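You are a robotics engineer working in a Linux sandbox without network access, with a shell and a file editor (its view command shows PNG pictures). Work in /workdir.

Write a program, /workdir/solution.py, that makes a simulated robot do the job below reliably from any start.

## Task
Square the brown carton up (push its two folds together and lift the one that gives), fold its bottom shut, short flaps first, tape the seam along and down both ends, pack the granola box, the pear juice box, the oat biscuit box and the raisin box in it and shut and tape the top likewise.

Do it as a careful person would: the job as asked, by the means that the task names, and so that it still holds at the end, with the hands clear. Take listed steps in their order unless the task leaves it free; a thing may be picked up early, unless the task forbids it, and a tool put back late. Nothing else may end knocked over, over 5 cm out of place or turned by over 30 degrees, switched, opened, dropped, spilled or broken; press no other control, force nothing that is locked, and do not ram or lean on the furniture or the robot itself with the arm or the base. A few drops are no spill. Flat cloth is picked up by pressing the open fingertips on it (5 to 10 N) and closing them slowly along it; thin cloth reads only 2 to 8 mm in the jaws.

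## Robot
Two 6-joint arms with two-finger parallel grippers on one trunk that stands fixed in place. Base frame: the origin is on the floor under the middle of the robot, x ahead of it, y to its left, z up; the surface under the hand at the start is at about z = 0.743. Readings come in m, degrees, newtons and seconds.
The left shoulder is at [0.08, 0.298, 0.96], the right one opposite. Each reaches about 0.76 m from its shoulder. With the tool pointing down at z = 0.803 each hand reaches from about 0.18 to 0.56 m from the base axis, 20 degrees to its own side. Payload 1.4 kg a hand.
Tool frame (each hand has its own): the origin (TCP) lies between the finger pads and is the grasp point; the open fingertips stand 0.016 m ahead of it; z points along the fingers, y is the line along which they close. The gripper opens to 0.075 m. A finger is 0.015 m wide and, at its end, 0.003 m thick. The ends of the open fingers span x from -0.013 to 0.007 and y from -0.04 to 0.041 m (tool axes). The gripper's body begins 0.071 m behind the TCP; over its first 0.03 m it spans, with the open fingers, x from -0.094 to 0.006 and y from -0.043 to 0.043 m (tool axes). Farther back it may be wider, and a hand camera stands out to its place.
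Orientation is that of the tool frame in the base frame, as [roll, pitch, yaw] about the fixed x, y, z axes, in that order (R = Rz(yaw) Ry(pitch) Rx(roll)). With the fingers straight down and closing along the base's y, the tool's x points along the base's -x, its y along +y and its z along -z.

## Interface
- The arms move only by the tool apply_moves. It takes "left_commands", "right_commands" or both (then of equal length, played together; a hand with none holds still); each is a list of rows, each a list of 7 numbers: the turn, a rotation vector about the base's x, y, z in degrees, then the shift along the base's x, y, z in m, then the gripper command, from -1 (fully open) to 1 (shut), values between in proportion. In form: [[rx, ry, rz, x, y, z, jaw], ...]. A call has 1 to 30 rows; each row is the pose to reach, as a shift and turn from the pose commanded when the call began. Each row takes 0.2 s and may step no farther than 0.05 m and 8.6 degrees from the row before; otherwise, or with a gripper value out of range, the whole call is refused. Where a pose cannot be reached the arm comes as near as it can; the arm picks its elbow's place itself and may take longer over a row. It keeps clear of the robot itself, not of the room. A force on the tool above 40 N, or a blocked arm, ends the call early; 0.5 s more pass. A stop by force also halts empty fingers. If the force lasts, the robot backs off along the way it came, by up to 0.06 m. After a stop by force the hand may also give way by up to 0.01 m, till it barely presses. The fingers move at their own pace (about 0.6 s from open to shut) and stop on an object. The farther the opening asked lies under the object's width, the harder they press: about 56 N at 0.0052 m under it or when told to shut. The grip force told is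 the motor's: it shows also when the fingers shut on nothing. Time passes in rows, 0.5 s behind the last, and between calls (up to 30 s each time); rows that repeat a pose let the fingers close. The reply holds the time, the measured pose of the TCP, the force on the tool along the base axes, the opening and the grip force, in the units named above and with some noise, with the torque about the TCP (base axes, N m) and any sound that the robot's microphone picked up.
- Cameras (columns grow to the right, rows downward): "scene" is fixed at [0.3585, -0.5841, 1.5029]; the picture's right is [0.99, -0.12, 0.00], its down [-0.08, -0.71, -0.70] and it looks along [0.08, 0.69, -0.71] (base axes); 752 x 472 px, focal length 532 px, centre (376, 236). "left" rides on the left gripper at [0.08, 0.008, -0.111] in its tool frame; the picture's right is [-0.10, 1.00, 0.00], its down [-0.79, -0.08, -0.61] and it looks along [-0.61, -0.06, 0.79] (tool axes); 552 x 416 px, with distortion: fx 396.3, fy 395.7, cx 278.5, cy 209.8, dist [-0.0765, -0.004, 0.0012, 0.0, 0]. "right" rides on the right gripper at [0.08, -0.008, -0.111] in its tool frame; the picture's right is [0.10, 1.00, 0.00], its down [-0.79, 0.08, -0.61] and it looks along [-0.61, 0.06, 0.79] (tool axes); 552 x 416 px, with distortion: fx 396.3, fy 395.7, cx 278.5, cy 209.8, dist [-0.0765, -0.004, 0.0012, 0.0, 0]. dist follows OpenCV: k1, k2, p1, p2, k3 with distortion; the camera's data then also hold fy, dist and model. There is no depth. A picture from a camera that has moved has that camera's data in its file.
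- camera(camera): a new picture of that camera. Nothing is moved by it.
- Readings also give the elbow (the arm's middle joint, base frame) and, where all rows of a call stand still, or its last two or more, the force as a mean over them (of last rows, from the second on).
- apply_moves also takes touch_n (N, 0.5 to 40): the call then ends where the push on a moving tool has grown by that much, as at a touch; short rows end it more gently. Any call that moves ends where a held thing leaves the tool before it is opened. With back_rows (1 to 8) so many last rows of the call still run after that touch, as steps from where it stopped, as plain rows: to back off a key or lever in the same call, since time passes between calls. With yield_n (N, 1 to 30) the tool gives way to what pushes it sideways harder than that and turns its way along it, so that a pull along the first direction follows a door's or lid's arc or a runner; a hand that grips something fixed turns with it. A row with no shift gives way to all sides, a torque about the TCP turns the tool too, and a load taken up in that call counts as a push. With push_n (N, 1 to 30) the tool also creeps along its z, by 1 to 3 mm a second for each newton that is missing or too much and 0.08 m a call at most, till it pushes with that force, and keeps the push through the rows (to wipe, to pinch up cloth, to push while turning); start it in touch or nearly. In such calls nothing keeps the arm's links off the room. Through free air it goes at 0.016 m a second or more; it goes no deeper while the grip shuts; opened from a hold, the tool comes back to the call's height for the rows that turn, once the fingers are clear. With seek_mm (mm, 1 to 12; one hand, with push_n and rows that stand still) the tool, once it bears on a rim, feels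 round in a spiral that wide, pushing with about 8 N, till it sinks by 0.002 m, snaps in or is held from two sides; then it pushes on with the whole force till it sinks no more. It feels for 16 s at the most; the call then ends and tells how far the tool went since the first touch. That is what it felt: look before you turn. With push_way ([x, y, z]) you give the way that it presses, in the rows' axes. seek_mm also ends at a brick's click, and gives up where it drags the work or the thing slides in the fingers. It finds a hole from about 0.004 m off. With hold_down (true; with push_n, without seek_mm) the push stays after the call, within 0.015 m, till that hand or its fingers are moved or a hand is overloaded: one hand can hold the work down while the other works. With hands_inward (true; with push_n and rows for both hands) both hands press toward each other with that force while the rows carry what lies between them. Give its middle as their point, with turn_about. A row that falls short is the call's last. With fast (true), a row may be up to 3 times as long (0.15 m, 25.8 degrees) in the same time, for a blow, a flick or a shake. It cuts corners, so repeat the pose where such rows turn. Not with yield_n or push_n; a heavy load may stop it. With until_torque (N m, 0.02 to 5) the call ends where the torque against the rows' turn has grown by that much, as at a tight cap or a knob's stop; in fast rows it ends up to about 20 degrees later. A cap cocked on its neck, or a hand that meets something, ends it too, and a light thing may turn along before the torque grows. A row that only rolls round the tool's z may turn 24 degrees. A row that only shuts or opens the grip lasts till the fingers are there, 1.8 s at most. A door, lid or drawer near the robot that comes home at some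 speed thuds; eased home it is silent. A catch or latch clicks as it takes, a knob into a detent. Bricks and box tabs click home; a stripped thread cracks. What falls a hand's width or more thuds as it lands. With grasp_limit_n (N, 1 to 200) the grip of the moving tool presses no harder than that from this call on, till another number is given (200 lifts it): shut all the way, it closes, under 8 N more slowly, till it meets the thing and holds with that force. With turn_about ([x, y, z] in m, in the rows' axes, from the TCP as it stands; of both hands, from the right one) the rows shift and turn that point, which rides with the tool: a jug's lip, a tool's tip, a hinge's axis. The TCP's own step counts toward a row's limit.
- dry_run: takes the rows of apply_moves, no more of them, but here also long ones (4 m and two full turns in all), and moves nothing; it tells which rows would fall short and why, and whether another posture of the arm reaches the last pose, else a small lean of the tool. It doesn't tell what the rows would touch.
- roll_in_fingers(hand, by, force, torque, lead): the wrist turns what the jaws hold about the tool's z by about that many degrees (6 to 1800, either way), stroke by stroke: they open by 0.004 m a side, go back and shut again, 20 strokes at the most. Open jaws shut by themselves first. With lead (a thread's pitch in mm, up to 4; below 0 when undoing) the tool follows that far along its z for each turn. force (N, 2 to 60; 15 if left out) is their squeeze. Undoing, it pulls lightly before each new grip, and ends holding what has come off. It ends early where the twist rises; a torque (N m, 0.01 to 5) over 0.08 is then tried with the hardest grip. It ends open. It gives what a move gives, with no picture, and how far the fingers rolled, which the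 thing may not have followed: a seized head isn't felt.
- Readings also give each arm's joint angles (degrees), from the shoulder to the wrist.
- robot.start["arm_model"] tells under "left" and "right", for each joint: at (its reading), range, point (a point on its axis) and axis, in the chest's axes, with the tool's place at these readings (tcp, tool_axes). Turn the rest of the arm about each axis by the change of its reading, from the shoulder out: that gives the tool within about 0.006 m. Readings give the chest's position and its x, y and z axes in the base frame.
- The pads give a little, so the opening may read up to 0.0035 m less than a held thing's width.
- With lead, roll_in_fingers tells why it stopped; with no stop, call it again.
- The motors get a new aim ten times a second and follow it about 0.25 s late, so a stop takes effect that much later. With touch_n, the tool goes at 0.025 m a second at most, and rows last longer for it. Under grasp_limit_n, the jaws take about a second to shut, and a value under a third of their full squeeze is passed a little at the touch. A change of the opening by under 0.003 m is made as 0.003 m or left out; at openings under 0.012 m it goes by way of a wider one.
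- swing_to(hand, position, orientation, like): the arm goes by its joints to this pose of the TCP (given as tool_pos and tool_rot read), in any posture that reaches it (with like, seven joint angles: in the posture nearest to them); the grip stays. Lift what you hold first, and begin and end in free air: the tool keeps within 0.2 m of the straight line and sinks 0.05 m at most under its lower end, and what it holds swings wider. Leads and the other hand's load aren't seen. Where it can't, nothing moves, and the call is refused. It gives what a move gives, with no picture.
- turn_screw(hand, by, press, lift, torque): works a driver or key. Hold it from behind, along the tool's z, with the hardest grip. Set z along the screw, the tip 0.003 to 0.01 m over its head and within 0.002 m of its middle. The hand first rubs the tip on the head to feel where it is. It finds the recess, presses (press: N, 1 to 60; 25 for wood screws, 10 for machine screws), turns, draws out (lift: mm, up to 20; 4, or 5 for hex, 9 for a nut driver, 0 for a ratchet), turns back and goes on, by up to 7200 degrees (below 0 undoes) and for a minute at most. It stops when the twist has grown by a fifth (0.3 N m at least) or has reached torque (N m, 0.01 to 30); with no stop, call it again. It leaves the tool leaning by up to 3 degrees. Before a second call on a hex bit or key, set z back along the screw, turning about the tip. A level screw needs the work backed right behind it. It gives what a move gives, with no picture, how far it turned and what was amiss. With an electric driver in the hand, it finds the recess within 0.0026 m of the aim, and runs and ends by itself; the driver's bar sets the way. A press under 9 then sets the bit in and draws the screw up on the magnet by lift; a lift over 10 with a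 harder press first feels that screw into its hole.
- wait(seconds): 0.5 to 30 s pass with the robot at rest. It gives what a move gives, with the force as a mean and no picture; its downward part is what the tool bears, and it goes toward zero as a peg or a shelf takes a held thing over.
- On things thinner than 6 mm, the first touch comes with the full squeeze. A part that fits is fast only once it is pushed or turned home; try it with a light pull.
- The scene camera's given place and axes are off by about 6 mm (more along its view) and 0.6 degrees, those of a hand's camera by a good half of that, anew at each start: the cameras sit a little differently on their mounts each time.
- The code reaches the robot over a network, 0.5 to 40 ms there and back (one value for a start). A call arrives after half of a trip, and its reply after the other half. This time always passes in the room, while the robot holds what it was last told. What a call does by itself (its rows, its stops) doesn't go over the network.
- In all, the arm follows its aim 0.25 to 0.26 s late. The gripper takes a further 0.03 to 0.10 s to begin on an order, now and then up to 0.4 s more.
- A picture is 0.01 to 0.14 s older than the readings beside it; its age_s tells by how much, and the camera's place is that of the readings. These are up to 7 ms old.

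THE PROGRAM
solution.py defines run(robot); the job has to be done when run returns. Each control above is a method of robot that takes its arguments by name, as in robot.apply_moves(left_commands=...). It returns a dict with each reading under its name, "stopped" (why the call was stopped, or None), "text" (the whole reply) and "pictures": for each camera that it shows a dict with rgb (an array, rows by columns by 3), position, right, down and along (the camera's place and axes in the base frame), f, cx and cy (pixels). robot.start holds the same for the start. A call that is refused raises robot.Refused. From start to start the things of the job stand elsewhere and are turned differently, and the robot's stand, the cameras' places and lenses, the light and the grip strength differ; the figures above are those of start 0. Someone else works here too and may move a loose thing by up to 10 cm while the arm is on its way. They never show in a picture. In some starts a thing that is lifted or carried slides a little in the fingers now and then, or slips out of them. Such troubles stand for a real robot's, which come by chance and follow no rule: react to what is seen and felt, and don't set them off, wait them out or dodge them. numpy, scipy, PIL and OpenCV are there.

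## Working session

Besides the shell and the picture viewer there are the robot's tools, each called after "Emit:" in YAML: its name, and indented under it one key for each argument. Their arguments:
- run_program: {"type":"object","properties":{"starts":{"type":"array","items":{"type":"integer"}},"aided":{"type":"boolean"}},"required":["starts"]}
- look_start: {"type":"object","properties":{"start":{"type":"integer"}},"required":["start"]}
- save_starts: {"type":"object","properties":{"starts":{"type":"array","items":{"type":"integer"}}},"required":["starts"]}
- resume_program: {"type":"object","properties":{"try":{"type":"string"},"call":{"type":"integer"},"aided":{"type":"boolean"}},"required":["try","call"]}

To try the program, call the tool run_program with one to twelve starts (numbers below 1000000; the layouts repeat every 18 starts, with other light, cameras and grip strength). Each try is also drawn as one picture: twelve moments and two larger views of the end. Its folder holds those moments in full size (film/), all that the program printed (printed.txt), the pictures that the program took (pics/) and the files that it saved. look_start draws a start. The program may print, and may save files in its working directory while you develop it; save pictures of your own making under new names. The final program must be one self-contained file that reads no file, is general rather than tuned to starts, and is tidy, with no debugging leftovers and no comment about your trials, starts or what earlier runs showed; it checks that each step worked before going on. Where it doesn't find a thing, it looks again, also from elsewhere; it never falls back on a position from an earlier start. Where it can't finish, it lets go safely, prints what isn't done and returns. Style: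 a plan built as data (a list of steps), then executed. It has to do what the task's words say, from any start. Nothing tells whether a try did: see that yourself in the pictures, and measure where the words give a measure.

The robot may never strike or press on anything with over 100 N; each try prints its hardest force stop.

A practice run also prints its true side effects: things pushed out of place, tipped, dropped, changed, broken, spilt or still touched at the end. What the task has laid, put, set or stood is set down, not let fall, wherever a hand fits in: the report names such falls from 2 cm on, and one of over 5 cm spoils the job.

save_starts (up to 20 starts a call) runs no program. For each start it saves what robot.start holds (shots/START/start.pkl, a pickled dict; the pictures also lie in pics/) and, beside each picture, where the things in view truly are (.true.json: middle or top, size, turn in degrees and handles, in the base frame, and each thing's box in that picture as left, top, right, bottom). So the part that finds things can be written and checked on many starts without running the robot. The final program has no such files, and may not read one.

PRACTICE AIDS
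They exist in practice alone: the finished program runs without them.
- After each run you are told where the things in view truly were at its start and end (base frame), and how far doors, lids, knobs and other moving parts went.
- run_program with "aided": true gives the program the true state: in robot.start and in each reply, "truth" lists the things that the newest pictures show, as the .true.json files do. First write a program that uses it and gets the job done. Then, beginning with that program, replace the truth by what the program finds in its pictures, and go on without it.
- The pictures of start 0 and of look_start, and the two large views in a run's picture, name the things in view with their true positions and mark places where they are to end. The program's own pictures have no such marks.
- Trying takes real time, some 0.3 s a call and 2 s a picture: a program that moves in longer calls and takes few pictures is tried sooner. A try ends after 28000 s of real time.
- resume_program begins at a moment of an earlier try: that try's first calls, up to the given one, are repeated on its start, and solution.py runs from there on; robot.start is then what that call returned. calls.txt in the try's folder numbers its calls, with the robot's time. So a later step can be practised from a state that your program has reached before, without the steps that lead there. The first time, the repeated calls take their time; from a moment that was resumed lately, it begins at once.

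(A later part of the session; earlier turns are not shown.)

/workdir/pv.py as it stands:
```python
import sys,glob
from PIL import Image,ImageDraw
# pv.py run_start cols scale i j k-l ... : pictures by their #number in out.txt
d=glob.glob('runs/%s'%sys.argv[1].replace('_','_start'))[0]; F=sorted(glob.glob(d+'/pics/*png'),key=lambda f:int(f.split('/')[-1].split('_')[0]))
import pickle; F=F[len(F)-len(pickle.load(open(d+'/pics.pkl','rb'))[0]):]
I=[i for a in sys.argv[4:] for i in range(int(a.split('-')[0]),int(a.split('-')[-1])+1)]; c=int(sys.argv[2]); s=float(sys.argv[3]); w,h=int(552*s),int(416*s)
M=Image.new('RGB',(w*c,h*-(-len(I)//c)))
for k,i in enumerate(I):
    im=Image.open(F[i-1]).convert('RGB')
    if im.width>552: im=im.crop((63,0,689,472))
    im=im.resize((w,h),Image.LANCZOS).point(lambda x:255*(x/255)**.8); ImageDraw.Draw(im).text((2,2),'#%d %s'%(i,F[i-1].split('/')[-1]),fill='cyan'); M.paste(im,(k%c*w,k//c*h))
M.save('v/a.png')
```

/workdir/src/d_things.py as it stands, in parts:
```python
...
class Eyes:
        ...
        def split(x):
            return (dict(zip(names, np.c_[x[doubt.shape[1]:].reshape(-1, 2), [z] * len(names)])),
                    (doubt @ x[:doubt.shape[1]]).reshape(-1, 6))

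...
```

```bash
cd /workdir && grep -h -A4 "> drag" runs/0[789]*/out.txt | grep -v locate | awk '/> drag/{d=$0;n=0;next} /spot/{n++; if(n==2) print d,"=>",$0}' | cut -c1-170 | sort | uniq | awk '!/0.6[789] -?0.0[01] (-1[01]|6[567])/' | head -30; sed -n '/def locate/,/^    def [a-z_]*(/p' src/d_things.py | head -60
```

```text
  > drag granola box (0.63 0.22 60) -> (0.62 0.26 60) left z [ 0.5  -0.07 -0.87] nx -0.50 =>    spot True gran 4,-1,-0 | z -6
  > drag oat biscuit box (0.63 -0.07 141) -> (0.60 -0.06 141) right z [ 0.46  0.19 -0.87] nx -0.41 =>    spot oat biscuit box gran 1,2,-3 | pear 1,0,1 | oat  7,5,-1 | rai
  > drag oat biscuit box (0.63 -0.07 142) -> (0.60 -0.06 142) right z [ 0.47  0.18 -0.87] nx -0.50 =>    spot oat biscuit box gran 2,-2,-6 | pear -0,-2,0 | oat  4,6,-2 | 
  > drag oat biscuit box (0.63 -0.07 142) -> (0.60 -0.06 142) right z [ 0.47  0.18 -0.87] nx -0.50 =>    spot oat biscuit box gran 2,-2,-6 | pear -0,-2,0 | oat  8,7,-3 | 
  > drag oat biscuit box (0.64 -0.15 -5) -> (0.68 0.09 -5) right z [ 0.71  0.49 -0.5 ] nx -0.30 =>    spot True oat  9,1,-1 | z -2
  > drag oat biscuit box (0.65 -0.10 -10) -> (0.61 0.10 -10) right z [ 0.61  0.21 -0.77] nx -0.22 =>    spot True oat  -0,-7,5 | z -2
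  > drag oat biscuit box (0.65 -0.10 -10) -> (0.61 0.10 -10) right z [ 0.61  0.21 -0.77] nx -0.22 =>    spot oat biscuit box gran 4,-1,-2 | pear 6,-1,-1 | oat  5,-2,-1 | 
  > drag oat biscuit box (0.65 -0.10 -9) -> (0.63 0.02 -9) right z [ 0.47  0.16 -0.87] nx -0.17 =>    spot oat biscuit box gran 2,-3,-1 | pear 3,-3,-1 | oat  8,2,-1 | rai
  > drag oat biscuit box (0.65 -0.10 -9) -> (0.63 0.02 -9) right z [ 0.47  0.16 -0.87] nx -0.17 =>    spot oat biscuit box gran 2,-3,-1 | pear 4,-3,-1 | oat  8,2,-1 | rai
  > drag oat biscuit box (0.65 0.06 -12) -> (0.69 0.06 -12) left z [ 0.59 -0.24 -0.77] nx -0.53 =>    spot oat biscuit box gran -1,-0,1 | pear 5,-3,-0 | oat  1,2,-0 | rai
  > drag oat biscuit box (0.68 -0.00 -9) -> (0.67 0.08 -9) left z [ 0.53 -0.55 -0.64] nx -0.77 =>    spot True oat  8,1,1 | z -11
  > drag oat biscuit box (0.68 -0.00 -9) -> (0.67 0.08 -9) left z [ 0.53 -0.55 -0.64] nx -0.77 =>    spot True oat  8,2,1 | z -11
  > drag oat biscuit box (0.68 -0.00 -9) -> (0.67 0.08 -9) left z [ 0.53 -0.55 -0.64] nx -0.77 =>    spot True oat  9,1,1 | z -11
  > drag oat biscuit box (0.68 -0.00 -9) -> (0.67 0.08 -9) left z [ 0.53 -0.55 -0.64] nx -0.77 =>    spot True oat  9,2,1 | z -11
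  > drag oat biscuit box (0.68 -0.01 64) -> (0.49 0.15 64) left z [ 0.53 -0.55 -0.64] nx -0.77 =>    spot False oat  -193,165,-1 | z -9
  > drag oat biscuit box (0.68 -0.01 64) -> (0.49 0.16 64) left z [ 0.53 -0.55 -0.64] nx -0.77 =>    spot False oat  -193,166,-1 | z -9
  > drag oat biscuit box (0.69 -0.01 68) -> (0.50 0.15 68) left z [ 0.6  -0.62 -0.5 ] nx -0.71 =>    spot False oat  -187,160,2 | z -9
  > drag oat biscuit box (0.69 -0.02 68) -> (0.68 0.06 68) left z [ 0.68 -0.34 -0.64] nx -0.26 =>    spot True oat  -1,1,-1 | z -2
  > drag oat biscuit box (0.69 -0.05 71) -> (0.68 0.03 71) right z [ 0.71  0.28 -0.64] nx -0.63 =>    spot True oat  2,0,-0 | z -2
  > drag oat biscuit box (0.70 -0.03 69) -> (0.68 0.05 69) right z [ 0.7   0.3  -0.64] nx -0.26 =>    spot True oat  2,2,-0 | z -2
  > drag oat biscuit box (0.70 -0.05 70) -> (0.68 0.03 70) right z [ 0.71  0.28 -0.64] nx -0.26 =>    spot True oat  3,2,-0 | z -2
  > drag oat biscuit box (0.70 -0.05 71) -> (0.68 0.03 71) right z [ 0.71  0.28 -0.64] nx -0.63 =>    spot True oat  2,2,0 | z -2
  > drag pear juice box (0.28 0.15 -35) -> (0.32 0.15 -35) right z [ 0.07  0.16 -0.98] nx -0.17 =>    spot True pear 3,4,-0 | z -1
  > drag raisin box (0.56 -0.00 85) -> (0.54 0.03 85) left z [ 0.43 -0.26 -0.87] nx -0.50 =>    spot True rais 5,1,-1 | z -4
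  > drag raisin box (0.57 -0.09 269) -> (0.56 -0.05 269) left z [ 0.4  -0.31 -0.87] nx -0.41 =>    spot raisin box gran -0,-20,1 | pear 4,-3,-1 | oat  8,2,-1 | rais 11,-1
  > drag raisin box (0.58 -0.11 112) -> (0.56 -0.07 112) right z [ 0.47  0.17 -0.87] nx -0.50 =>    spot raisin box gran -1,-0,1 | pear -1,5,-0 | oat  -2,5,-1 | rais -1,8
  > drag raisin box (0.58 -0.11 112) -> (0.56 -0.07 112) right z [ 0.47  0.17 -0.87] nx -0.50 =>    spot raisin box gran -4,2,1 | pear -1,5,-0 | oat  -2,4,-1 | rais -1,8,
  > drag raisin box (0.58 0.17 83) -> (0.56 0.20 83) left z [ 0.17 -0.04 -0.98] nx -0.06 =>    spot raisin box rais 7,-1,0 | tape -0,-0,-0 | leaf 84,-58,-7 | z -11
  > drag raisin box (0.59 -0.11 112) -> (0.58 -0.07 112) right z [ 0.47  0.17 -0.87] nx -0.50 =>    spot raisin box gran 2,1,1 | pear 1,2,0 | oat  1,2,-1 | rais 2,3,-1 | 
  > drag raisin box (0.65 0.05 82) -> (0.53 0.15 82) left z [ 0.59 -0.25 -0.77] nx -0.64 =>    spot True rais -1,2,-0 | z -8
    def locate(self, views, name, z, *guesses):
        """A box or the gun, found by its colour and fitted by its edges; None where it is not seen."""
        if name == GUN:
            guesses += gun_overlay(views, z)[1:]
        else:
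            seen = [view.at_height(pixel, z + 0.02) for view in views for _, pixel, _ in patches(view, name, z + 0.02)[:2]]
            places = [p for i, p in enumerate(seen) if all(norm(p - earlier) > 0.012 for earlier in seen[:i])]
            guesses += tuple(Thing(name, p - 0.02 * UP, yaw) for p in places for yaw in range(0, 180, 30))
        if guesses:
            thing, fit = self.best_of(views, guesses, (0.008, 8))
            print('   locate', name, len(guesses), round(fit.support, 2), round(fit.evidence))
            if fit.support > 0.45 and fit.evidence > 5:
                return thing
        return None

    def survey(self, views, z):
```

```bash
cd /workdir && python3 - <<'EOF'
import re,glob
import numpy as np
rows=[]
for f in sorted(glob.glob('runs/09[23]*/out.txt')):
    L=open(f).read().split('\n'); k=0
    for i,l in enumerate(L):
        if '> pick_up' in l or '> drag' in l: k=0; what=l.split()[1]
        m=re.match(r'\s+locate (.*) (\d+) ([\d.]+) (\d+)',l)
        if m and 'spot' in L[i+1]:
            k+=1
            s=re.match(r'\s+spot (\w+) .{4} (-?\d+),(-?\d+),(-?\d+)',L[i+1])
            if s: rows.append((f[5:17],m[1][:5],what,k,float(m[3]),int(m[4]),s[1],int(s[2]),int(s[3]),int(s[4])))
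for name in ('box','gun'):
  for k in (1,2):
    r=[x for x in rows if (x[1]=='tape ')==(name=='gun') and x[2]=='pick_up' and x[3]==k]
    ok=[x for x in r if x[6]=='True']
    e=np.array([x[7:] for x in ok]); s=np.array([x[4] for x in ok])
    print(name,k,len(r),len(ok),'rms',np.sqrt((e**2).mean(0)).round(1),'sup',np.percentile(s,[0,10,50,100]))
for x in rows:
    if x[6]=='False' and x[2]!='drag' or x[6]=='True' and (np.hypot(x[7],x[8])>10 or abs(x[9])>4): print(x)
EOF
```

```text
box 1 46 45 rms [ 5.1  4.  13.4] sup [0.45  0.818 0.9   0.97 ]
box 2 43 41 rms [4.6 3.5 0.5] sup [0.66 0.86 0.92 0.97]
gun 1 22 22 rms [4.4 4.1 0.5] sup [0.73  0.78  0.825 0.87 ]
gun 2 22 22 rms [6.4 4.6 0.5] sup [0.74  0.761 0.795 0.92 ]
('093_start19/', 'grano', 'pick_up', 2, 0.94, 23, 'True', -3, -10, 0)
('093_start19/', 'tape ', 'pick_up', 1, 0.73, 49, 'True', 8, -9, 0)
('093_start19/', 'tape ', 'pick_up', 2, 0.86, 41, 'True', 8, -11, 0)
('093_start21/', 'tape ', 'pick_up', 1, 0.82, 54, 'True', 10, -3, 0)
('093_start21/', 'tape ', 'pick_up', 2, 0.92, 46, 'True', 15, -3, -1)
('093_start21/', 'raisi', 'pick_up', 2, 0.95, 25, 'True', 7, 8, 1)
('093_start23/', 'oat b', 'drag', 3, 0.48, 31, 'True', 25, 22, -85)
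('093_start29/', 'grano', 'pick_up', 1, 0.4, 3, 'False', 4, -1, 0)
('093_start29/', 'grano', 'pick_up', 3, 0.51, 3, 'False', 7, -2, 1)
('093_start29/', 'oat b', 'pick_up', 2, 0.0, 0, 'False', 5, 0, 0)
('093_start3/o', 'oat b', 'drag', 2, 0.81, 10, 'True', 0, -7, 5)
('093_start3/o', 'raisi', 'pick_up', 2, 0.66, 11, 'True', 13, 1, 1)
('093_start4/o', 'tape ', 'pick_up', 2, 0.83, 36, 'True', 18, -7, 0)
('093_start4/o', 'pear ', 'pick_up', 2, 0.1, 2, 'False', 75, 17, -1)
('093_start4/o', 'pear ', 'pick_up', 1, 0.45, 14, 'True', 18, -18, 90)
```

```bash
cd /workdir && awk '/mark longs /,/mark tape /' runs/093_start19/out.txt | grep -v "locate\|spot\|choose_st" | cut -c1-190 | head -120
```

```text
== mark longs 373.0 cpu 27
  > pick_up tape gun (0.30 -0.70 363) off -0.060 dip 80
   see#108 t=414 [ 0.391 -0.154] yaw 46 skew 0 n90 f90 l90 r90 sup 0.65/49 | err [-1.  6. -2.] 0 wall 89.8 bb=87 fb=90 ft=4 lb=90 rb=90
      sight 0.86 -0.006 0.002
   roll (-1, 0.059, -90, 32, 5) miss [-2 -4  1] felt [0 0 0] trim [0 0 0] moved [-4 -5  2] -0 gun [-13  -2   8] bb=88 
   roll (-1, 0.035, -90, 32, 5) miss [ 0 -1 -1] felt [ 0 -2  0] trim [1 0 0] moved [-4 -5  2] -0 gun [-12  -2   7] bb=88  rip
   roll (-1, 0.011, -90, 32, 4) miss [ 0 -1 -4] felt [ 0 -3  0] trim [1 0 0] moved [-4 -5  2] -0 gun [-13  -1   7] bb=88  rip
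   roll (-0.9, 0, 0, 30, 0, 0.008) miss [ 2 -2  1] felt [ 0 -3  0] trim [1 0 3] moved [-4 -5  2] -0 gun [-11   4   3] bb=88 
   roll (-0.9, 0, 0, 30, 3) miss [ 1 -5  0] felt [ 0 -3  0] trim [0 1 0] moved [-4 -5  2] -0 gun [-11   5   4]   rip
   roll (-0.88, 0, 0, 28, 7) miss [ 2 -8 -2] felt [ 0 -3  0] trim [-1  4  0] moved [-5 -5  2] -0 gun [-12   6   5]  
   roll (-0.7, 0, 0, 16, 7) miss [ 3 -2  0] felt [ 0 -3 -1] trim [-2  9  0] moved [-5 -5  2] -0 gun [-13   5   4]   rip
   roll (-0.45, 0, 0, 3, 7) miss [ 2 -2  2] felt [ 0 -3 -1] trim [-3 10  0] moved [-5 -5  2] -0 gun [-13   6   3]   rip
   roll (-0.2, 0, 0, 0, 7) miss [-1  2  2] felt [ 0 -3  0] trim [-5 11  0] moved [-5 -5  2] -0 gun [-13   6   3]   rip
   roll (0.15, 0, 0, 0, 7) miss [0 1 1] felt [0 0 1] trim [-4 10  0] moved [-4 -5  2] -1 gun [-13   5   2]   rip
   roll (0.42, 0, 0, -9, 7) miss [-1  9  2] felt [0 0 2] trim [-4 10  0] moved [-4 -5  2] -1 gun [-13   6   1]   rip
   roll (0.64, 0, 0, -26, 7) miss [-1  5  1] felt [0 0 3] trim [-3  4  0] moved [-4 -5  2] -1 gun [-14   6   0]   rip
   roll (1, 0.02, 90, -52, 5.5) miss [ -9 -12   2] felt [0 0 3] trim [-2  1  0] moved [-3 -7  2] 1 gun [-11   9  -3]   rip rip
   roll (1, 0.04, 90, -52, 5.5) miss [ 1 -5  5] felt [ 0 -7  3] trim [ 3  0 -1] moved [-3 -7  2] 1 gun [-10   9  -2]  
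   roll (1, 0.059, 90, -52, 5.5) miss [ 3 -1  2] felt [  0 -10   3] trim [ 3  0 -4] moved [-3 -7  2] 1 gun [-11   9  -1]   rip
   roll (1, 0.035, 90, -52, 5.5) miss [-2 -4 -8] felt [  0 -11   3] trim [ 1  0 -5] moved [ -1 -10   2] 1 gun [-11   9  -3]  
   roll (1, 0.008, 90, -52, 5.5) miss [-1 -3 -5] felt [  0 -13   3] trim [2 0 0] moved [ -1 -10   2] 1 gun [-12  11  -3]   rip
  > put_down (0.30 -0.70 362)
   !! 472.2 apply_moves ['heard: snap']
   see#145 t=492 [ 0.4   -0.158] yaw 47 skew 0 n90 f90 l90 r90 sup 0.59/100 | err [ 1.  1. -2.] -1 wall 89.8 bb=90 bt=2 fb=90 lb=90 rb=90
      contrast 72 75 77 78 -100 -100 -100 -100 -100 -100 -100 -21 69 71 65 65 68 62 62 86 69 78
tape the bottom: the seam is not taped all the way
== mark fail1 492.4 cpu 31
   see#148 t=499 [ 0.401 -0.158] yaw 47 skew 0 n67 f55 l86 r85 sup 0.56/102 | err [ 3.  1. -2.] -1 wall 89.8 bb=90 bt=2 fb=90 lb=90 rb=90
== mark rec1 499.4 cpu 31
  > pick_up tape gun (0.30 -0.70 362) off -0.060 dip 80
   see#155 t=540 [ 0.396 -0.156] yaw 48 skew 0 n90 f90 l90 r90 sup 0.59/48 | err [ 1.  6. -2.] -0 wall 89.8 bb=90 fb=90 ft=4 lb=90
      sight 0.82 -0.002 -0.004
   roll (-1, 0.059, -90, 32, 5) miss [ 0 -2 -2] felt [0 0 0] trim [0 0 0] moved [-5 -3  2] 0 gun [-11   0   4]  
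   roll (-1, 0.035, -90, 32, 5) miss [-1 -1 -5] felt [ 0 -1  0] trim [0 0 1] moved [-5 -3  2] 0 gun [-11   0   3]   rip
   roll (-1, 0.011, -90, 32, 4) miss [ 0 -1  1] felt [ 0 -2  0] trim [0 0 4] moved [-5 -3  2] 0 gun [-11   1   3]   rip
   roll (-0.9, 0, 0, 30, 0, 0.008) miss [1 1 3] felt [ 0 -2  0] trim [1 0 4] moved [-5 -3  2] 0 gun [-11   3   3]  
   roll (-0.9, 0, 0, 30, 3) miss [-2 -3 -5] felt [ 0 -2  0] trim [0 0 0] moved [-5 -3  2] 0 gun [-9  6  4]   rip
   roll (-0.88, 0, 0, 28, 7) miss [ 1 -6 -8] felt [ 0 -2  0] trim [1 1 0] moved [-5 -3  2] 0 gun [-11   6   6]  
   roll (-0.7, 0, 0, 16, 7) miss [ 2 -2 -3] felt [ 0 -2 -5] trim [1 5 0] moved [-5 -3  2] 0 gun [-12   6   6]   rip
   roll (-0.45, 0, 0, 3, 7) miss [ 2 -2  1] felt [ 0 -2 -7] trim [0 6 0] moved [-5 -3  2] 0 gun [-11   7   4]   rip
   roll (-0.2, 0, 0, 0, 7) miss [ 2 -5  1] felt [ 0 -2 -6] trim [-1  7  0] moved [-5 -3  2] 0 gun [-12   6   3]   rip
   roll (0.15, 0, 0, 0, 7) miss [-1  2  1] felt [ 0  0 -5] trim [-3 10  0] moved [-4 -4  2] 0 gun [-12   6   3]   rip rip
   roll (0.42, 0, 0, -9, 7) miss [1 8 2] felt [ 0  0 -5] trim [-2  9  0] moved [-4 -4  2] 0 gun [-13   6   2]   rip
   roll (0.64, 0, 0, -26, 7) miss [1 4 2] felt [ 0  0 -4] trim [-3  4  0] moved [-3 -3  2] 0 gun [-12   6   1]   rip
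   roll (1, 0.02, 90, -52, 5.5) miss [-14 -16   3] felt [ 0  0 -2] trim [-3  2  0] moved [-3 -6  2] 1 gun [-10  10  -2]   rip rip
   roll (1, 0.04, 90, -52, 5.5) miss [-1 -7  3] felt [ 0 -9 -2] trim [ 5  0 -2] moved [-2 -5  2] 1 gun [-10  10  -2]   rip
   roll (1, 0.059, 90, -52, 5.5) miss [ 3 -2  1] felt [  0 -13  -2] trim [ 5  0 -3] moved [-2 -5  2] 1 gun [-10   9  -2]  
   roll (1, 0.035, 90, -52, 5.5) miss [  0  -2 -11] felt [  0 -15  -2] trim [ 4  0 -4] moved [-2 -5  2] 1 gun [-11  10  -3]  
   roll (1, 0.008, 90, -52, 5.5) miss [ 0 -2 -6] felt [  0 -16  -2] trim [3 0 3] moved [-2 -6  2] 1 gun [-11  12  -3]   rip
  > put_down (0.31 -0.70 361)
   !! 599.3 apply_moves ['heard: snap']
   !! 605.4 apply_moves ['heard: thud', 'stopped in row 28 (right hand): the held thing left the tool; the commanded pose is now the measured one']
tape the bottom: the arms have stopped: stopped in row 28 (right hand): the held thing left the tool; the commanded pose is now the measured one
== mark fail2 606.8 cpu 37
   see#210 t=651 [ 0.403 -0.157] yaw 48 skew 1 n102 f89 l89 r91 sup 0.56/99 | err [ 2.  2. -2.] -0 wall 89.9 bb=90 fb=90 lb=90 rb=90
== mark rec2 650.9 cpu 40
  > pick_up tape gun (0.33 -0.76 318) off -0.080 dip 80
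  > put_down (0.37 -0.52 60)
  > pick_up tape gun (0.37 -0.52 60) off -0.060 dip 80
   see#221 t=718 [ 0.397 -0.157] yaw 49 skew 0 n90 f90 l90 r90 sup 0.59/49 | err [ 0.  7. -2.] 0 wall 89.9 bb=90 bt=-3 fb=90 ft=5 lb=90
      sight 0.79 -0.004 0.004
   roll (-1, 0.059, -90, 32, 5) miss [ 1 -4 -3] felt [0 0 0] trim [0 0 0] moved [-5 -4  2] -0 gun [-10  -2   9] bt=-3 
   roll (-1, 0.035, -90, 32, 5) miss [-1 -2 -8] felt [ 0 -3  0] trim [0 0 2] moved [-5 -4  2] -0 gun [-9 -2  8] bt=-3  rip
   roll (-1, 0.011, -90, 32, 4) miss [-1 -2 -1] felt [ 0 -4  0] trim [0 0 7] moved [-5 -4  2] -0 gun [-10  -2   8] bt=-3  rip
   roll (-0.9, 0, 0, 30, 0, 0.008) miss [ 0 -1  2] felt [ 0 -4  0] trim [1 0 8] moved [-5 -4  2] -0 gun [-10   1   8] bt=-3 
   roll (-0.9, 0, 0, 30, 3) miss [ 1 -4 -3] felt [ 0 -4  0] trim [1 1 0] moved [-5 -4  2] -0 gun [-10   2   9] bt=-3  rip
   roll (-0.88, 0, 0, 28, 7) miss [ 1 -8 -5] felt [ 0 -4  0] trim [0 3 0] moved [-5 -4  2] -0 gun [-10   3  10] bt=-3 
   roll (-0.7, 0, 0, 16, 7) miss [ 2 -3 -2] felt [ 0 -4 -3] trim [-1  8  0] moved [-5 -4  2] -0 gun [-10   5  10] bt=-3  rip
   roll (-0.45, 0, 0, 3, 7) miss [ 2 -3  1] felt [ 0 -4 -4] trim [-2 10  0] moved [-5 -4  2] -0 gun [-10   6  10] bt=-3  rip
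   roll (-0.2, 0, 0, 0, 7) miss [ 2 -2  1] felt [ 0 -4 -4] trim [-3 12  0] moved [-5 -4  2] -0 gun [-10   7   9] bt=-3  rip
   roll (0.15, 0, 0, 0, 7) miss [-2  1  1] felt [ 0  0 -3] trim [-4 13  0] moved [-3 -5  2] -0 gun [-11   6   8]   rip
   roll (0.42, 0, 0, -9, 7) miss [0 7 2] felt [ 0  0 -3] trim [-3 12  0] moved [-3 -5  2] -0 gun [-10   6   7]   rip
   roll (0.64, 0, 0, -26, 7) miss [-1 12  2] felt [ 0  0 -1] trim [-3  8  0] moved [-3 -4  2] -0 gun [-10   9   5]   rip
   roll (1, 0.02, 90, -52, 5.5) miss [-10 -14   3] felt [ 0  0 -1] trim [-2  1  0] moved [-2 -6  2] 1 gun [-8 14  0]   rip rip
   roll (1, 0.04, 90, -52, 5.5) miss [ 1 -6  4] felt [ 0 -8 -1] trim [ 4  0 -2] moved [-2 -6  2] 1 gun [-8 14  1]  
   roll (1, 0.059, 90, -52, 5.5) miss [ 4 -2  2] felt [  0 -12  -1] trim [ 3  0 -4] moved [-2 -6  2] 1 gun [-8 14  1]   rip
   roll (1, 0.035, 90, -52, 5.5) miss [ -2  -4 -11] felt [  0 -13  -1] trim [ 1  0 -6] moved [-3 -8  2] 1 gun [-8 14  0] bt=-2 
   roll (1, 0.008, 90, -52, 5.5) miss [-2 -3 -6] felt [  0 -15  -1] trim [2 0 1] moved [-3 -8  2] 1 gun [-8 15  0] bt=-2  rip
  > put_down (0.37 -0.53 61)
   !! 777.3 apply_moves ['heard: snap']
   see#258 t=796 [ 0.404 -0.16 ] yaw 50 skew 0 n90 f90 l90 r90 sup 0.58/97 | err [ 1.  2. -2.] -0 wall 89.9 bb=90 fb=90 lb=90 rb=90
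      contrast 73 71 78 -100 -100 -100 -100 -100 -100 -100 -100 -42 74 67 73 71 70 63 59 75 79 81
tape the bottom: the seam is not taped all the way
== mark fail3 796.4 cpu 48
   see#261 t=803 [ 0.404 -0.159] yaw 50 skew 0 n102 f91 l89 r94 sup 0.57/103 | err [ 1.  3. -2.] -0 wall 89.9 bb=90 fb=90 lb=90 rb=90
== mark rec3 803.3 cpu 48
  > pick_up tape gun (0.37 -0.53 61) off -0.060 dip 80
   see#268 t=842 [ 0.399 -0.16 ] yaw 51 skew 0 n90 f90 l90 r90 sup 0.58/47 | err [-0.  7. -2.] 0 wall 89.9 bb=90 bt=-4 fb=90 ft=5 lb=90
      sight 0.74 0.002 0.004
   roll (-1, 0.059, -90, 32, 5) miss [ 0 -4  1] felt [0 0 0] trim [0 0 0] moved [-6 -5  2] -0 gun [-9 -2  9] bt=-4  rip
   roll (-1, 0.035, -90, 32, 5) miss [ 0 -1 -2] felt [ 0 -3  0] trim [ 0  0 -1] moved [-6 -5  2] -0 gun [-9 -2  9] bt=-4  rip
   roll (-1, 0.011, -90, 32, 4) miss [-1 -2  0] felt [ 0 -3  0] trim [1 0 0] moved [-6 -5  2] -0 gun [-10  -1  10] bt=-4  rip
   roll (-0.9, 0, 0, 30, 0, 0.008) miss [1 2 2] felt [ 0 -3  0] trim [1 0 0] moved [-6 -5  2] -0 gun [-10   1   8] bt=-4 
   roll (-0.9, 0, 0, 30, 3) miss [ 1 -7 -3] felt [ 0 -3  0] trim [ 0 -1  0] moved [-6 -5  2] -0 gun [-9  2  9] bt=-4 
   roll (-0.88, 0, 0, 28, 7) miss [  2 -10  -5] felt [ 0 -3  0] trim [0 3 0] moved [-6 -5  2] -0 gun [-9  3 10] bt=-4  rip
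   roll (-0.7, 0, 0, 16, 7) miss [ 1 -2 -2] felt [ 0 -3 -3] trim [-1  9  0] moved [-6 -5  2] -0 gun [-10   4  11] bt=-4  rip
   roll (-0.45, 0, 0, 3, 7) miss [-1  6  1] felt [ 0 -3 -4] trim [-2 10  0] moved [-6 -5  2] -0 gun [-9  7 10] bt=-4  rip
   roll (-0.2, 0, 0, 0, 7) miss [ 0 -2  1] felt [ 0 -3 -4] trim [-1  6  0] moved [-6 -5  2] -0 gun [-10   6   8] bt=-4  rip
   roll (0.15, 0, 0, 0, 7) miss [1 0 1] felt [ 0  0 -3] trim [-1  8  0] moved [-3 -5  2] -0 gun [-11   6   9] bt=-2  rip
   roll (0.42, 0, 0, -9, 7) miss [0 8 2] felt [ 0  0 -2] trim [-1  8  0] moved [-3 -5  2] -0 gun [-11   7   7] bt=-2  rip
   roll (0.64, 0, 0, -26, 7) miss [2 6 2] felt [ 0  0 -1] trim [-2  3  0] moved [-3 -5  2] -0 gun [-10   9   6] bt=-2  rip
   roll (1, 0.02, 90, -52, 5.5) miss [-10 -14   2] felt [ 0  0 -1] trim [-3 -1  0] moved [-2 -6  2] 0 gun [-7 15  0] bt=-2  rip
   roll (1, 0.04, 90, -52, 5.5) miss [ 1 -5  4] felt [ 0 -9 -1] trim [ 3  0 -1] moved [-1 -4  2] 0 gun [-7 14  1] bt=-2  rip
   roll (1, 0.059, 90, -52, 5.5) miss [ 4 -2  3] felt [  0 -12  -1] trim [ 3  0 -4] moved [-1 -4  2] 0 gun [-7 14  2] bt=-2  rip
   roll (1, 0.035, 90, -52, 5.5) miss [-2 -3 -8] felt [  0 -13  -1] trim [ 1  0 -6] moved [-1 -6  2] 1 gun [-7 15  0] bt=-2 
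   roll (1, 0.008, 90, -52, 5.5) miss [-3 -3 -5] felt [  0 -15  -1] trim [ 2  0 -1] moved [-1 -6  2] 1 gun [-7 16  0] bt=-2  rip
  > put_down (0.37 -0.52 66)
   !! 900.4 apply_moves ['heard: snap']
   see#305 t=918 [ 0.409 -0.159] yaw 52 skew 0 n90 f90 l90 r90 sup 0.53/97 | err [ 1.  1. -2.] -1 wall 89.9 bb=90 fb=90 lb=90 rb=90
      contrast 75 76 79 -100 -100 -100 -100 -100 -100 -100 -100 -100 64 69 69 71 71 63 65 81 82 83
== mark tape 918.4 cpu 54
```

```bash
cd /workdir && python3 pv.py 093_19 3 0.75 143-145 && sed -n '/^class View/,/^def /p' src/c_view.py
```

```text
class View:
    """A picture with its camera. Its tones are logarithms: brightness, red over green, green over blue."""

    def __init__(self, camera, picture, balls, read=None, opening=0.0):
        self.camera, self.balls, self.read = camera, balls, read
        self.given = vec(*picture['position']), unit(np.array([picture[k] for k in ('right', 'down', 'along')], float)).T
        self.place, self.axes = self.given
        self.focal = vec(picture['f'], picture.get('fy', picture['f']))
        self.middle = vec(picture['cx'], picture['cy']) - 0.5
        self.k1, self.k2 = picture.get('dist', (0, 0))[:2]
        smooth = cv2.GaussianBlur(np.asarray(picture['rgb'], np.float32), (0, 0), 0.8)
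        self.tones = np.log(smooth + 10) @ TO_TONES.T
        self.free = np.ones(smooth.shape[:2], np.uint8)
        if camera in SIDE:
            self.free[342:] = 0
            for finger in FINGERS_SHUT + (FINGERS_OPEN - FINGERS_SHUT) * opening / FULL_OPENING:
                outline = np.int32([(278 + (u - 278) * SIDE[camera], v) for u, v in finger])
                cv2.fillPoly(self.free, [outline], 0)
                cv2.polylines(self.free, [outline], True, 0, 26)

    def pose(self, error):
        """The camera's place and axes with an error (turn, shift; in its own axes) taken into account."""
        pivot = vec(0, -0.005, 0.137) * (self.camera in SIDE)
        axes = self.axes @ from_rotvec(error[:3])
        return self.place + self.axes @ (pivot + error[3:]) - axes @ pivot, axes

    def correct(self, error):
        self.place, self.axes = self.pose(error)

    def error_from(self, faults):
        """The error of the given pose that comes of the camera's mount (six values) and its arm's offsets (six more)."""
        if self.camera not in SIDE:
            return faults[:6]
        p, R = forward(self.camera, np.array([self.read, really(self.camera, self.read, faults[6:])]))
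        return faults[:6] + (np.array([to_rotvec(R[1] @ R[0].T), p[1] - p[0]]) @ self.given[1]).ravel()

    def ignore(self, panels):
        for outline in np.int32(np.clip(self.project(panels), -9999, 9999)):
            cv2.fillPoly(self.free, [outline], 0)

    def project(self, points, error=None):
        place, axes = (self.place, self.axes) if error is None else self.pose(error)
        local = (points - place) @ axes
        xy = local[..., :2] / np.maximum(local[..., 2:], 0.01)
        r = np.minimum(np.sum(xy ** 2, axis=-1, keepdims=True), 2.5)
        return self.middle + self.focal * xy * (1 + self.k1 * r + self.k2 * r * r)

    def at_height(self, pixels, z):
        """Where the rays through pixels meet a level plane."""
        xy = seen = (pixels - self.middle) / self.focal
        for _ in range(4):
            r = np.sum(xy ** 2, axis=-1, keepdims=True)
            xy = seen / (1 + self.k1 * r + self.k2 * r * r)
        rays = xy @ self.axes[:, :2].T + self.axes[:, 2]
        return self.place + rays * (z - self.place[2]) / np.minimum(rays[..., 2:], -0.02)

    def shows(self, points):
        """Which points lie in the picture and are not hidden by the robot."""
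        flat = points.reshape(-1, 3)
        u, v = np.rint(np.clip(self.project(flat), -9, 9999)).astype(int).T
        rows, columns = self.free.shape
        shown = (u > 2) & (v > 2) & (u < columns - 3) & (v < rows - 3)
        shown[shown] = self.free[v[shown], u[shown]]
        rays, centres = flat[shown] - self.place, self.balls[:, :3] - self.place
        length = np.linalg.norm(rays, axis=1, keepdims=True)
        along = rays / length @ centres.T
        hit = np.sum(centres ** 2, axis=1) - along ** 2 < (self.balls[:, 3] + 0.012) ** 2
        shown[shown] = ~np.any(hit & (along > 0) & (along < length), axis=1)
        return shown.reshape(points.shape[:-1])


def sample(image, pixels):
```

View /workdir/v/a.png

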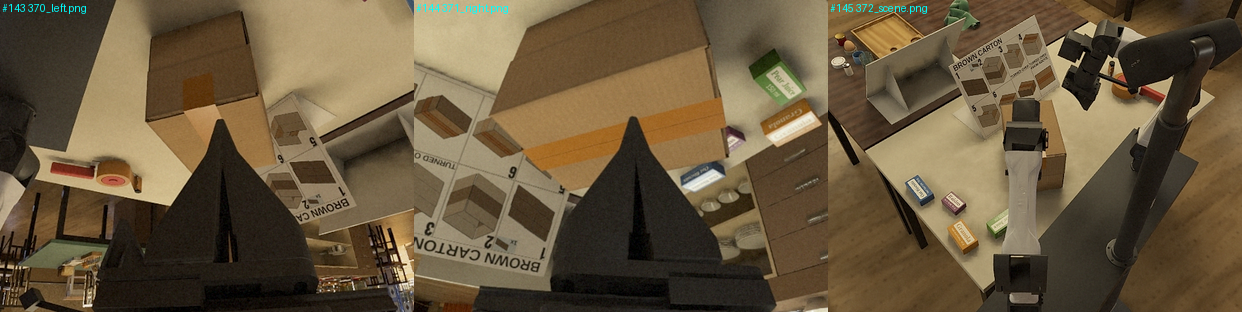

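```bash
cd /workdir && cat src/h_square.py | sed -n 1,110p; awk '/mark survey/,/mark square/' runs/093_start23/out.txt | grep -v "locate\|spot\|choose_st" | cut -c1-190 | head -70
```

```text
# ---------------------------------------------------------------- squaring the carton and turning it

FOLDING_PLACE, TAPING_PLACE = (0.43, -0.06, 0), (0.43, -0.15, 46)      # x, y and yaw that suit the arms
PADDLE = vec(0.006, 0, 0.012)      # the narrow side of the shut fingertips
RUN_UP = 0.035                     # how far the right hand comes, pushing the carton up to the left one at the last
OUT_OF_SQUARE = 24                 # as much skew as the short flaps take out when they are folded


def at_folds(flat, wall, force=0.0, gap=0.0):
    """Aims at both folds of a carton that lay flat, once its right wall has risen by an angle."""
    R = Rz(flat.yaw)
    left = flat.place + R @ vec(0, 0.207, 0)
    right = flat.place + R @ vec(0, -0.037 - gap - 0.17 * cos(wall), 0.17 * sin(wall))
    push = unit(left - right) * force
    paddle = R @ Rx(max(-25, 8 - 0.35 * wall)) @ Ry(-0.15 * wall) @ slant(0.2 * max(0, wall - 60) - 75, 90)
    wrist_roll = inverse('right', right - paddle @ PADDLE, paddle)[0][5]
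    paddle = paddle @ Rz(np.clip(Q_MAX[5] - 11 - wrist_roll, -0.3 * wall, 0))
    return {'left': Aim(left, R @ slant(-65, 42, -70), -push * LEVEL - 7 * UP),
            'right': Aim(right - 0.006 * UP * min(1, wall / 8), paddle, push - 4 * UP * (wall == 0), PADDLE)}


def spring_open(robot, stages):
    """Push the folds together and lift the right one until the carton gives."""
    def span():
        return norm(robot.place('left') - robot.place('right'))

    robot.follow(stages(*((0, force) for force in np.linspace(0, 8, 14))), step=0.004)
    folds_report('closed')
    at_first = span()
    if at_first < 0.38:
        raise Failed('the fingertips miss the folds')
    for lift, force in ((8, 30), (12, 33), (16, 36)):
        robot.follow(stages(*((lift, force - less) for less in (20, 10, 5, 2, 0))), step=0.01, rest=3)
        folds_report('pressed')
        robot.follow(stages((lift + 4, force - 4), (lift + 8, force - 10), (lift + 14, 15), (36, 10)), step=0.012)
        folds_report('raised')
        if span() < 0.33:
            raise Failed('a fingertip slips off its fold')
        if span() < at_first - 0.009:
            return
        print('      no give at', force)
        robot.follow(stages((20, 10), (0, 8)), step=0.012)
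    raise Failed('the carton does not give')


def raise_walls(bench, flat):
    """Bring the lying carton's short walls upright, with the left fingertip as a stop at its lower fold."""
    robot, leftward = bench.robot, flat.R[:, 1]
    begin = 0 if bench.carton.flat else max(0, 80 + bench.carton.skew)
    rise = land_on_table(bench, at_folds(flat, begin, gap=RUN_UP))
    folds_report('landed')

    def stages(*schedule):
        return [{hand: aim.shifted(rise[hand] * (hand == 'left' or wall == 0), aim.force)
                 for hand, aim in at_folds(flat, wall, force).items()} for wall, force in schedule]

    if begin < 25:
        spring_open(robot, stages)
    else:
        robot.follow(stages((begin, 3)), step=0.005)
    bench.carton = replace(flat.moved(0.085 * leftward), skew=10.0)
    robot.follow(stages(*((wall, 10 - 0.06 * wall) for wall in np.linspace(max(begin, 42), 100, 7))), step=0.012)
    robot.move(left=[robot.aim('left').shifted(away * leftward + up * UP) for away, up in ((0.02, 0.01), (0.05, 0.07), (0.15, 0.18))])


def set_creases(bench, flat):
    """Push the right wall well past upright and hold it there, so that it springs back to square."""
    robot, leftward = bench.robot, flat.R[:, 1]

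    def paddle(wall, slide=0.025, force=ZERO):
        return replace(at_folds(flat.moved(slide * leftward), wall)['right'], force=force)

    robot.move(right=[paddle(105 + 35 * k ** 1.2, 0.04 * k - 0.015, -7 * UP) for k in np.linspace(0, 1, 5)], step=0.012, rest=25)
    bench.carton = replace(flat.moved(0.15 * leftward), skew=0.0)
    robot.move(right=[paddle(wall) for wall in np.linspace(135, 70, 5)], step=0.01)
    robot.move(right=robot.aim('right').shifted(0.03 * UP - 0.05 * leftward))


def flattened(carton):
    """Where a lying carton would be if it fell flat and were pushed a little to the left."""
    return replace(carton.moved((0.012 - WIDTH / 2 * (1 + sin(carton.skew))) * carton.R[:, 1]), skew=FOLDED_FLAT)


def room_to_square(bench, carton):
    flat, leftward = flattened(carton), carton.R[:, 1]
    tube = replace(flat.moved(0.15 * leftward), skew=0.0)
    stages = [at_folds(flat, 0, gap=RUN_UP), *(at_folds(flat, wall) for wall in (0, 50, 100, 140))]
    spare = min(*(bench.robot.comfort(hand, [(stage[hand].shifted(-0.01 * UP), bench.surroundings()[1:]) for stage in stages], 0.0)[0]
                  for hand in SIDE), bench.free_round(flat.moved(0.09 * leftward), on_table=False), bench.free_round(tube))
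    return spare if spare < 0 else min(spare, max(room_to_stand(bench, tube), 0.002))


def square_up(bench):
    if bench.carton.flat:
        bring_carton(bench, (0.45, -0.2, 0), room_to_square)
    if bench.carton.skew < -OUT_OF_SQUARE:
        flat = flattened(bench.carton)
        raise_walls(bench, flat)
        set_creases(bench, flat)
        bench.look((0.02, 6, 6, 2), [replace(bench.carton, skew=skew) for skew in (0.0, -15.0)] + [flat])
    if bench.carton.skew < -OUT_OF_SQUARE:
        raise Failed('the carton springs back')


def pinch_flap(bench, hand, before, pinch):
    robot = bench.robot
    robot.travel(bench.obstacles(), 0.05, **{OTHER[hand]: bench.resting(OTHER[hand]), hand: before})
    robot.settle(hand)
== mark survey 20.6 cpu 11
gran -2,3,0 | pear -1,2,1 | oat  -3,3,-0 | rais -2,2,1 | tape 1,2,3 | z -2 [-0.2 -0.   0.2  0.4 -0.2  1.4] [ 0.6  0.4  0.6  3.2  2.1 -4.2]
   peek#18 t=21 | err [-3.  0. -4.] -0 wall 2.0 
  > drag oat biscuit box (0.69 -0.05 71) -> (0.68 0.03 71) right z [ 0.71  0.28 -0.64] nx -0.63
  > drag oat biscuit box (0.69 -0.05 71) -> (0.68 0.03 71) right z [ 0.71  0.28 -0.64] nx -0.63
  > drag oat biscuit box (0.69 -0.05 71) -> (0.68 0.03 71) right z [ 0.71  0.28 -0.64] nx -0.63
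   !! 78.5 apply_moves ['stopped in row 8 (right hand): the force on the tool passed its limit at 40 N (the readings are from after the stop); the commanded pose is now the measured one']
square the carton up: the arms have stopped: stopped in row 8 (right hand): the force on the tool passed its limit at 40 N (the readings are from after the stop); the commanded pose is now t
== mark fail1 80.0 cpu 20
   see#31 t=92 [ 0.447 -0.338] yaw -11 skew -88 n0 f0 l0 r0 sup 0.81/108 | err [-2.  1. -4.] -0 wall 2.0 
== mark rec1 92.0 cpu 20
  > drag oat biscuit box (0.69 -0.05 71) -> (0.68 0.03 71) right z [ 0.71  0.28 -0.64] nx -0.63
   !! 111.9 apply_moves ['stopped in row 8 (right hand): the force on the tool passed its limit at 40 N (the readings are from after the stop); the commanded pose is now the measured one']
square the carton up: the arms have stopped: stopped in row 8 (right hand): the force on the tool passed its limit at 40 N (the readings are from after the stop); the commanded pose is now t
== mark fail2 113.4 cpu 27
   see#36 t=125 [ 0.447 -0.338] yaw -11 skew -88 n0 f0 l0 r0 sup 0.81/108 | err [-2.  1. -4.] -0 wall 2.0 
== mark rec2 125.2 cpu 27
  > drag oat biscuit box (0.70 -0.05 71) -> (0.68 0.03 71) right z [ 0.71  0.28 -0.64] nx -0.63
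  > drag oat biscuit box (0.70 -0.05 70) -> (0.68 0.03 70) right z [ 0.71  0.28 -0.64] nx -0.26
  > drag oat biscuit box (0.70 -0.03 69) -> (0.68 0.05 69) right z [ 0.7   0.3  -0.64] nx -0.26
  > drag oat biscuit box (0.69 -0.02 68) -> (0.68 0.06 68) left z [ 0.68 -0.34 -0.64] nx -0.26
  > pick_up pear juice box (0.52 0.08 281) off 0.000 dip 80
  > put_down (0.42 0.23 -11)
  > pick_up granola box (0.46 -0.07 261) off 0.000 dip 65
  > put_down (0.55 0.21 -10)
  > plan_shift (0.45 -0.34 -11) -> (0.42 -0.20 0)
      lag [ 2. 13.  0.] [-1. 13.  0.]
      lag [1. 3. 0.] [-1.  3.  0.]
   see#63 t=275 [ 0.421 -0.196] yaw 0 skew -88 n0 f0 l0 r0 sup 0.83/121 | err [-2.  3. -4.] -0 wall 2.0 
     landed #65 l [ -1. 217.   4.] F [ 3. -4. -5.] | r [  -3. -233.    4.] F [ 2.  1. -5.] span 450 true [ 2. -3.  9.] 0 2.0
     closed #67 l [ -3. 216.   6.] F [-1. -5. -5.] | r [   1. -188.    6.] F [0. 6. 1.] span 404 true [ 1. 14.  9.] -0 2.0
     pressed #69 l [ -6. 211.   9.] F [ -2. -25.  -3.] | r [  -4. -177.   17.] F [ 0. 27. -0.] span 388 true [-6. 16. 14.] 1 5.7
     raised #71 l [ -5. 217.   6.] F [-1. -7. -5.] | r [   3. -158.   96.] F [ 0.  9. -6.] span 385 true [-5. 30. 53.] 2 33.9
   see#74 t=324 [ 0.412 -0.029] yaw 2 skew 0 n-2 f-1 l-1 r-2 sup 0.62/163 | err [-1.  3. -2.] -0 wall 90.2 
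== mark square 324.0 cpu 41
```

```bash
cd /workdir && awk '/mark survey/,/mark shorts /' runs/093_start3/out.txt | grep -v "locate\|spot\|lag\|peek\|  \[\] " | cut -c1-170 | tail -62
```

```text
== mark survey 20.4 cpu 10
gran 4,-2,-1 | pear 6,-2,-2 | oat  3,-6,0 | rais 3,-4,2 | tape 1,-4,1 | z -2 [ 0.1  1.2  0.5  4.8  1.4 -0.9] [-0.1  0.4  0.1 -2.3  0.7  3.6]
  > choose_station (0.45 -0.37 -11) -> (0.39 -0.28 0) spare 0.018 
  > drag oat biscuit box (0.65 -0.10 -10) -> (0.61 0.10 -10) right z [ 0.61  0.21 -0.77] nx -0.22
  > drag oat biscuit box (0.64 -0.15 -5) -> (0.68 0.09 -5) right z [ 0.71  0.49 -0.5 ] nx -0.30
  > pick_up granola box (0.42 -0.01 -9) off 0.000 dip 55
  > put_down (0.40 0.17 69)
  > pick_up raisin box (0.54 -0.10 271) off -0.015 dip 45
  > put_down (0.57 0.15 44)
  > plan_shift (0.45 -0.37 -11) -> (0.39 -0.28 0)
   see#37 t=161 [ 0.391 -0.284] yaw -0 skew -88 n0 f0 l0 r0 sup 0.80/123 | err [-2. -6. -4.] -1 wall 2.0 
     landed #39 l [ -2. 219.   5.] F [  6. -11.  -9.] | r [  -2. -232.    7.] F [ 1.  1. -7.] span 450 true [2. 6. 9.] 1 2.0
     closed #41 l [ -4. 217.   8.] F [ 1. -7. -7.] | r [   4. -190.    8.] F [-0.  7. -0.] span 407 true [ 2. 13.  8.] 1 2.0
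   !! 178.0 apply_moves ['stopped in row 11 (left hand): the force on the tool passed its limit at 40 N (the readings are from after the stop); the commanded pose is now 
square the carton up: the arms have stopped: stopped in row 11 (left hand): the force on the tool passed its limit at 40 N (the readings are from after the stop); the com
== mark fail1 179.5 cpu 20
   see#44 t=188 [ 0.385 -0.278] yaw 0 skew -88 n0 f0 l0 r0 sup 0.80/123 | err [-1. -5. -4.] -1 wall 2.0 
== mark rec1 187.9 cpu 20
  > choose_station (0.39 -0.28 0) -> (0.39 -0.28 0) spare 0.018 
     landed #46 l [ -3. 219.   5.] F [  6. -12. -11.] | r [  -2. -232.    7.] F [ 1.  1. -7.] span 450 true [2. 5. 9.] 1 2.0
     closed #48 l [ -4. 217.   9.] F [ 1. -7. -7.] | r [   3. -190.    8.] F [-0.  7. -1.] span 407 true [ 2. 13.  8.] 1 2.0
     pressed #50 l [ -2. 212.  13.] F [ -1. -27.  -3.] | r [  -4. -181.   16.] F [-1. 29. -1.] span 393 true [-2. 14. 12.] -0 4.3
     raised #52 l [ -4. 217.   9.] F [ 1. -9. -7.] | r [  -1. -161.   97.] F [-0. 10. -7.] span 388 true [-1. 29. 53.] -0 34.0
   see#55 t=236 [ 0.384 -0.112] yaw -2 skew -0 n-1 f-1 l-1 r-1 sup 0.57/139 | err [ 1. -3. -2.] -1 wall 90.2 
== mark square 235.9 cpu 21
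  > choose_station (0.38 -0.11 -2) -> (0.38 -0.11 -2) spare 0.021 
  > pinch_flap right at [ 87.  60. 114.] z [-0.19  0.5  -0.84] x [-0.11 -0.87 -0.49]
   see#58 t=260 [ 0.384 -0.09 ] yaw 8 skew -3 n4 f-1 l1 r-0 sup 0.57/158 | err [ 3. -3. -2.] -1 wall 86.9 
== mark stand 260.0 cpu 22
  > choose_station (0.38 -0.09 8) -> (0.38 -0.09 8) spare 0.019 
  > pinch_flap right at [-10. 122. 120.] z [ 0.5  -0.   -0.87] x [-0.87  0.   -0.5 ]
   see#63 t=284 [ 0.392 -0.095] yaw 7 skew -3 n3 f-1 l24 r-0 sup 0.56/156 | err [ 2. -4. -2.] -1 wall 86.9 lb=24
  > choose_station (0.39 -0.09 7) -> (0.39 -0.09 7) spare 0.017 
  > pinch_flap right at [ -10. -122.  120.] z [ 0.5   0.   -0.87] x [-0.87 -0.   -0.5 ]
   see#68 t=308 [ 0.386 -0.098] yaw 6 skew -4 n1 f-3 l24 r24 sup 0.52/132 | err [ 3. -2. -2.] -0 wall 85.8 lb=24 rb=25
  > choose_station (0.39 -0.10 6) -> (0.43 -0.10 0) spare 0.024 
  > plan_shift (0.39 -0.10 6) -> (0.43 -0.10 -2)
   see#71 t=327 [ 0.441 -0.104] yaw 6 skew -8 n2 f-3 l25 r24 sup 0.51/136 | err [ 1. -4. -2.] -1 wall 81.4 bb=-2 lb=24 rb=24
  > plan_shift (0.44 -0.10 6) -> (0.43 -0.10 -4)
   see#74 t=343 [ 0.453 -0.104] yaw 10 skew -12 n-0 f-5 l25 r24 sup 0.52/137 | err [ 2. -4. -2.] -1 wall 77.7 bb=-3 fb=-3 lb=24 rb=24
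  > plan_shift (0.45 -0.10 10) -> (0.43 -0.10 -6)
   see#77 t=364 [ 0.449 -0.104] yaw 8 skew -11 n0 f-4 l24 r24 sup 0.53/142 | err [ 2. -5. -2.] -1 wall 78.2 bb=-3 fb=-3 lb=24 rb=24
  > plan_shift (0.45 -0.10 8) -> (0.43 -0.10 -6)
   see#80 t=380 [ 0.448 -0.105] yaw 8 skew -12 n0 f-5 l24 r24 sup 0.52/139 | err [ 2. -5. -2.] -1 wall 77.5 bb=-3 fb=-3 lb=24 rb=24
  > plan_shift (0.45 -0.11 8) -> (0.43 -0.10 -6)
   see#83 t=396 [ 0.449 -0.106] yaw 8 skew -12 n0 f-5 l24 r24 sup 0.52/140 | err [ 2. -5. -2.] -1 wall 77.6 bb=-3 fb=-3 lb=24 rb=24
fold the short bottom flaps: the carton does not get to where there is room
== mark fail2 395.5 cpu 28
   see#86 t=402 [ 0.449 -0.104] yaw 8 skew -12 n-0 f-5 l25 r24 sup 0.50/138 | err [ 2. -3. -2.] -1 wall 77.6 bb=-3 fb=-3 lb=24 rb=24
== mark rec2 401.8 cpu 32
  > choose_station (0.45 -0.10 8) -> (0.43 -0.10 0) spare 0.024 
  > plan_shift (0.45 -0.10 8) -> (0.43 -0.10 -6)
   see#89 t=420 [ 0.445 -0.105] yaw 8 skew -12 n-0 f-5 l24 r24 sup 0.50/136 | err [ 2. -4. -2.] -1 wall 77.4 bb=-3 fb=-3 lb=24 rb=24
  > plan_shift (0.45 -0.10 8) -> (0.43 -0.10 -6)
   see#92 t=437 [ 0.447 -0.105] yaw 8 skew -12 n-0 f-5 l24 r24 sup 0.51/137 | err [ 2. -5. -2.] -1 wall 77.2 bb=-3 fb=-3 lb=23 rb=24
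  > plan_shift (0.45 -0.11 8) -> (0.43 -0.10 -6)
   see#95 t=453 [ 0.45  -0.106] yaw 9 skew -12 n-0 f-4 l24 r23 sup 0.52/141 | err [ 3. -4. -2.] -1 wall 77.8 bb=-3 fb=-3 lb=23 rb=24
  > plan_shift (0.45 -0.11 9) -> (0.43 -0.10 -6)
   see#98 t=470 [ 0.439 -0.092] yaw 3 skew -11 n-1 f-4 l23 r23 sup 0.52/145 | err [ 4. -3. -2.] -1 wall 78.7 bb=-3 fb=-2 lb=23 rb=23
   see#108 t=497 [ 0.427 -0.09 ] yaw 9 skew -2 n37 f-1 l87 r84 sup 0.55/137 | err [ 6. -3. -2.] -1 wall 87.7 fb=37 ft=2 lb=89 rb=83
== mark shorts 496.7 cpu 37
```

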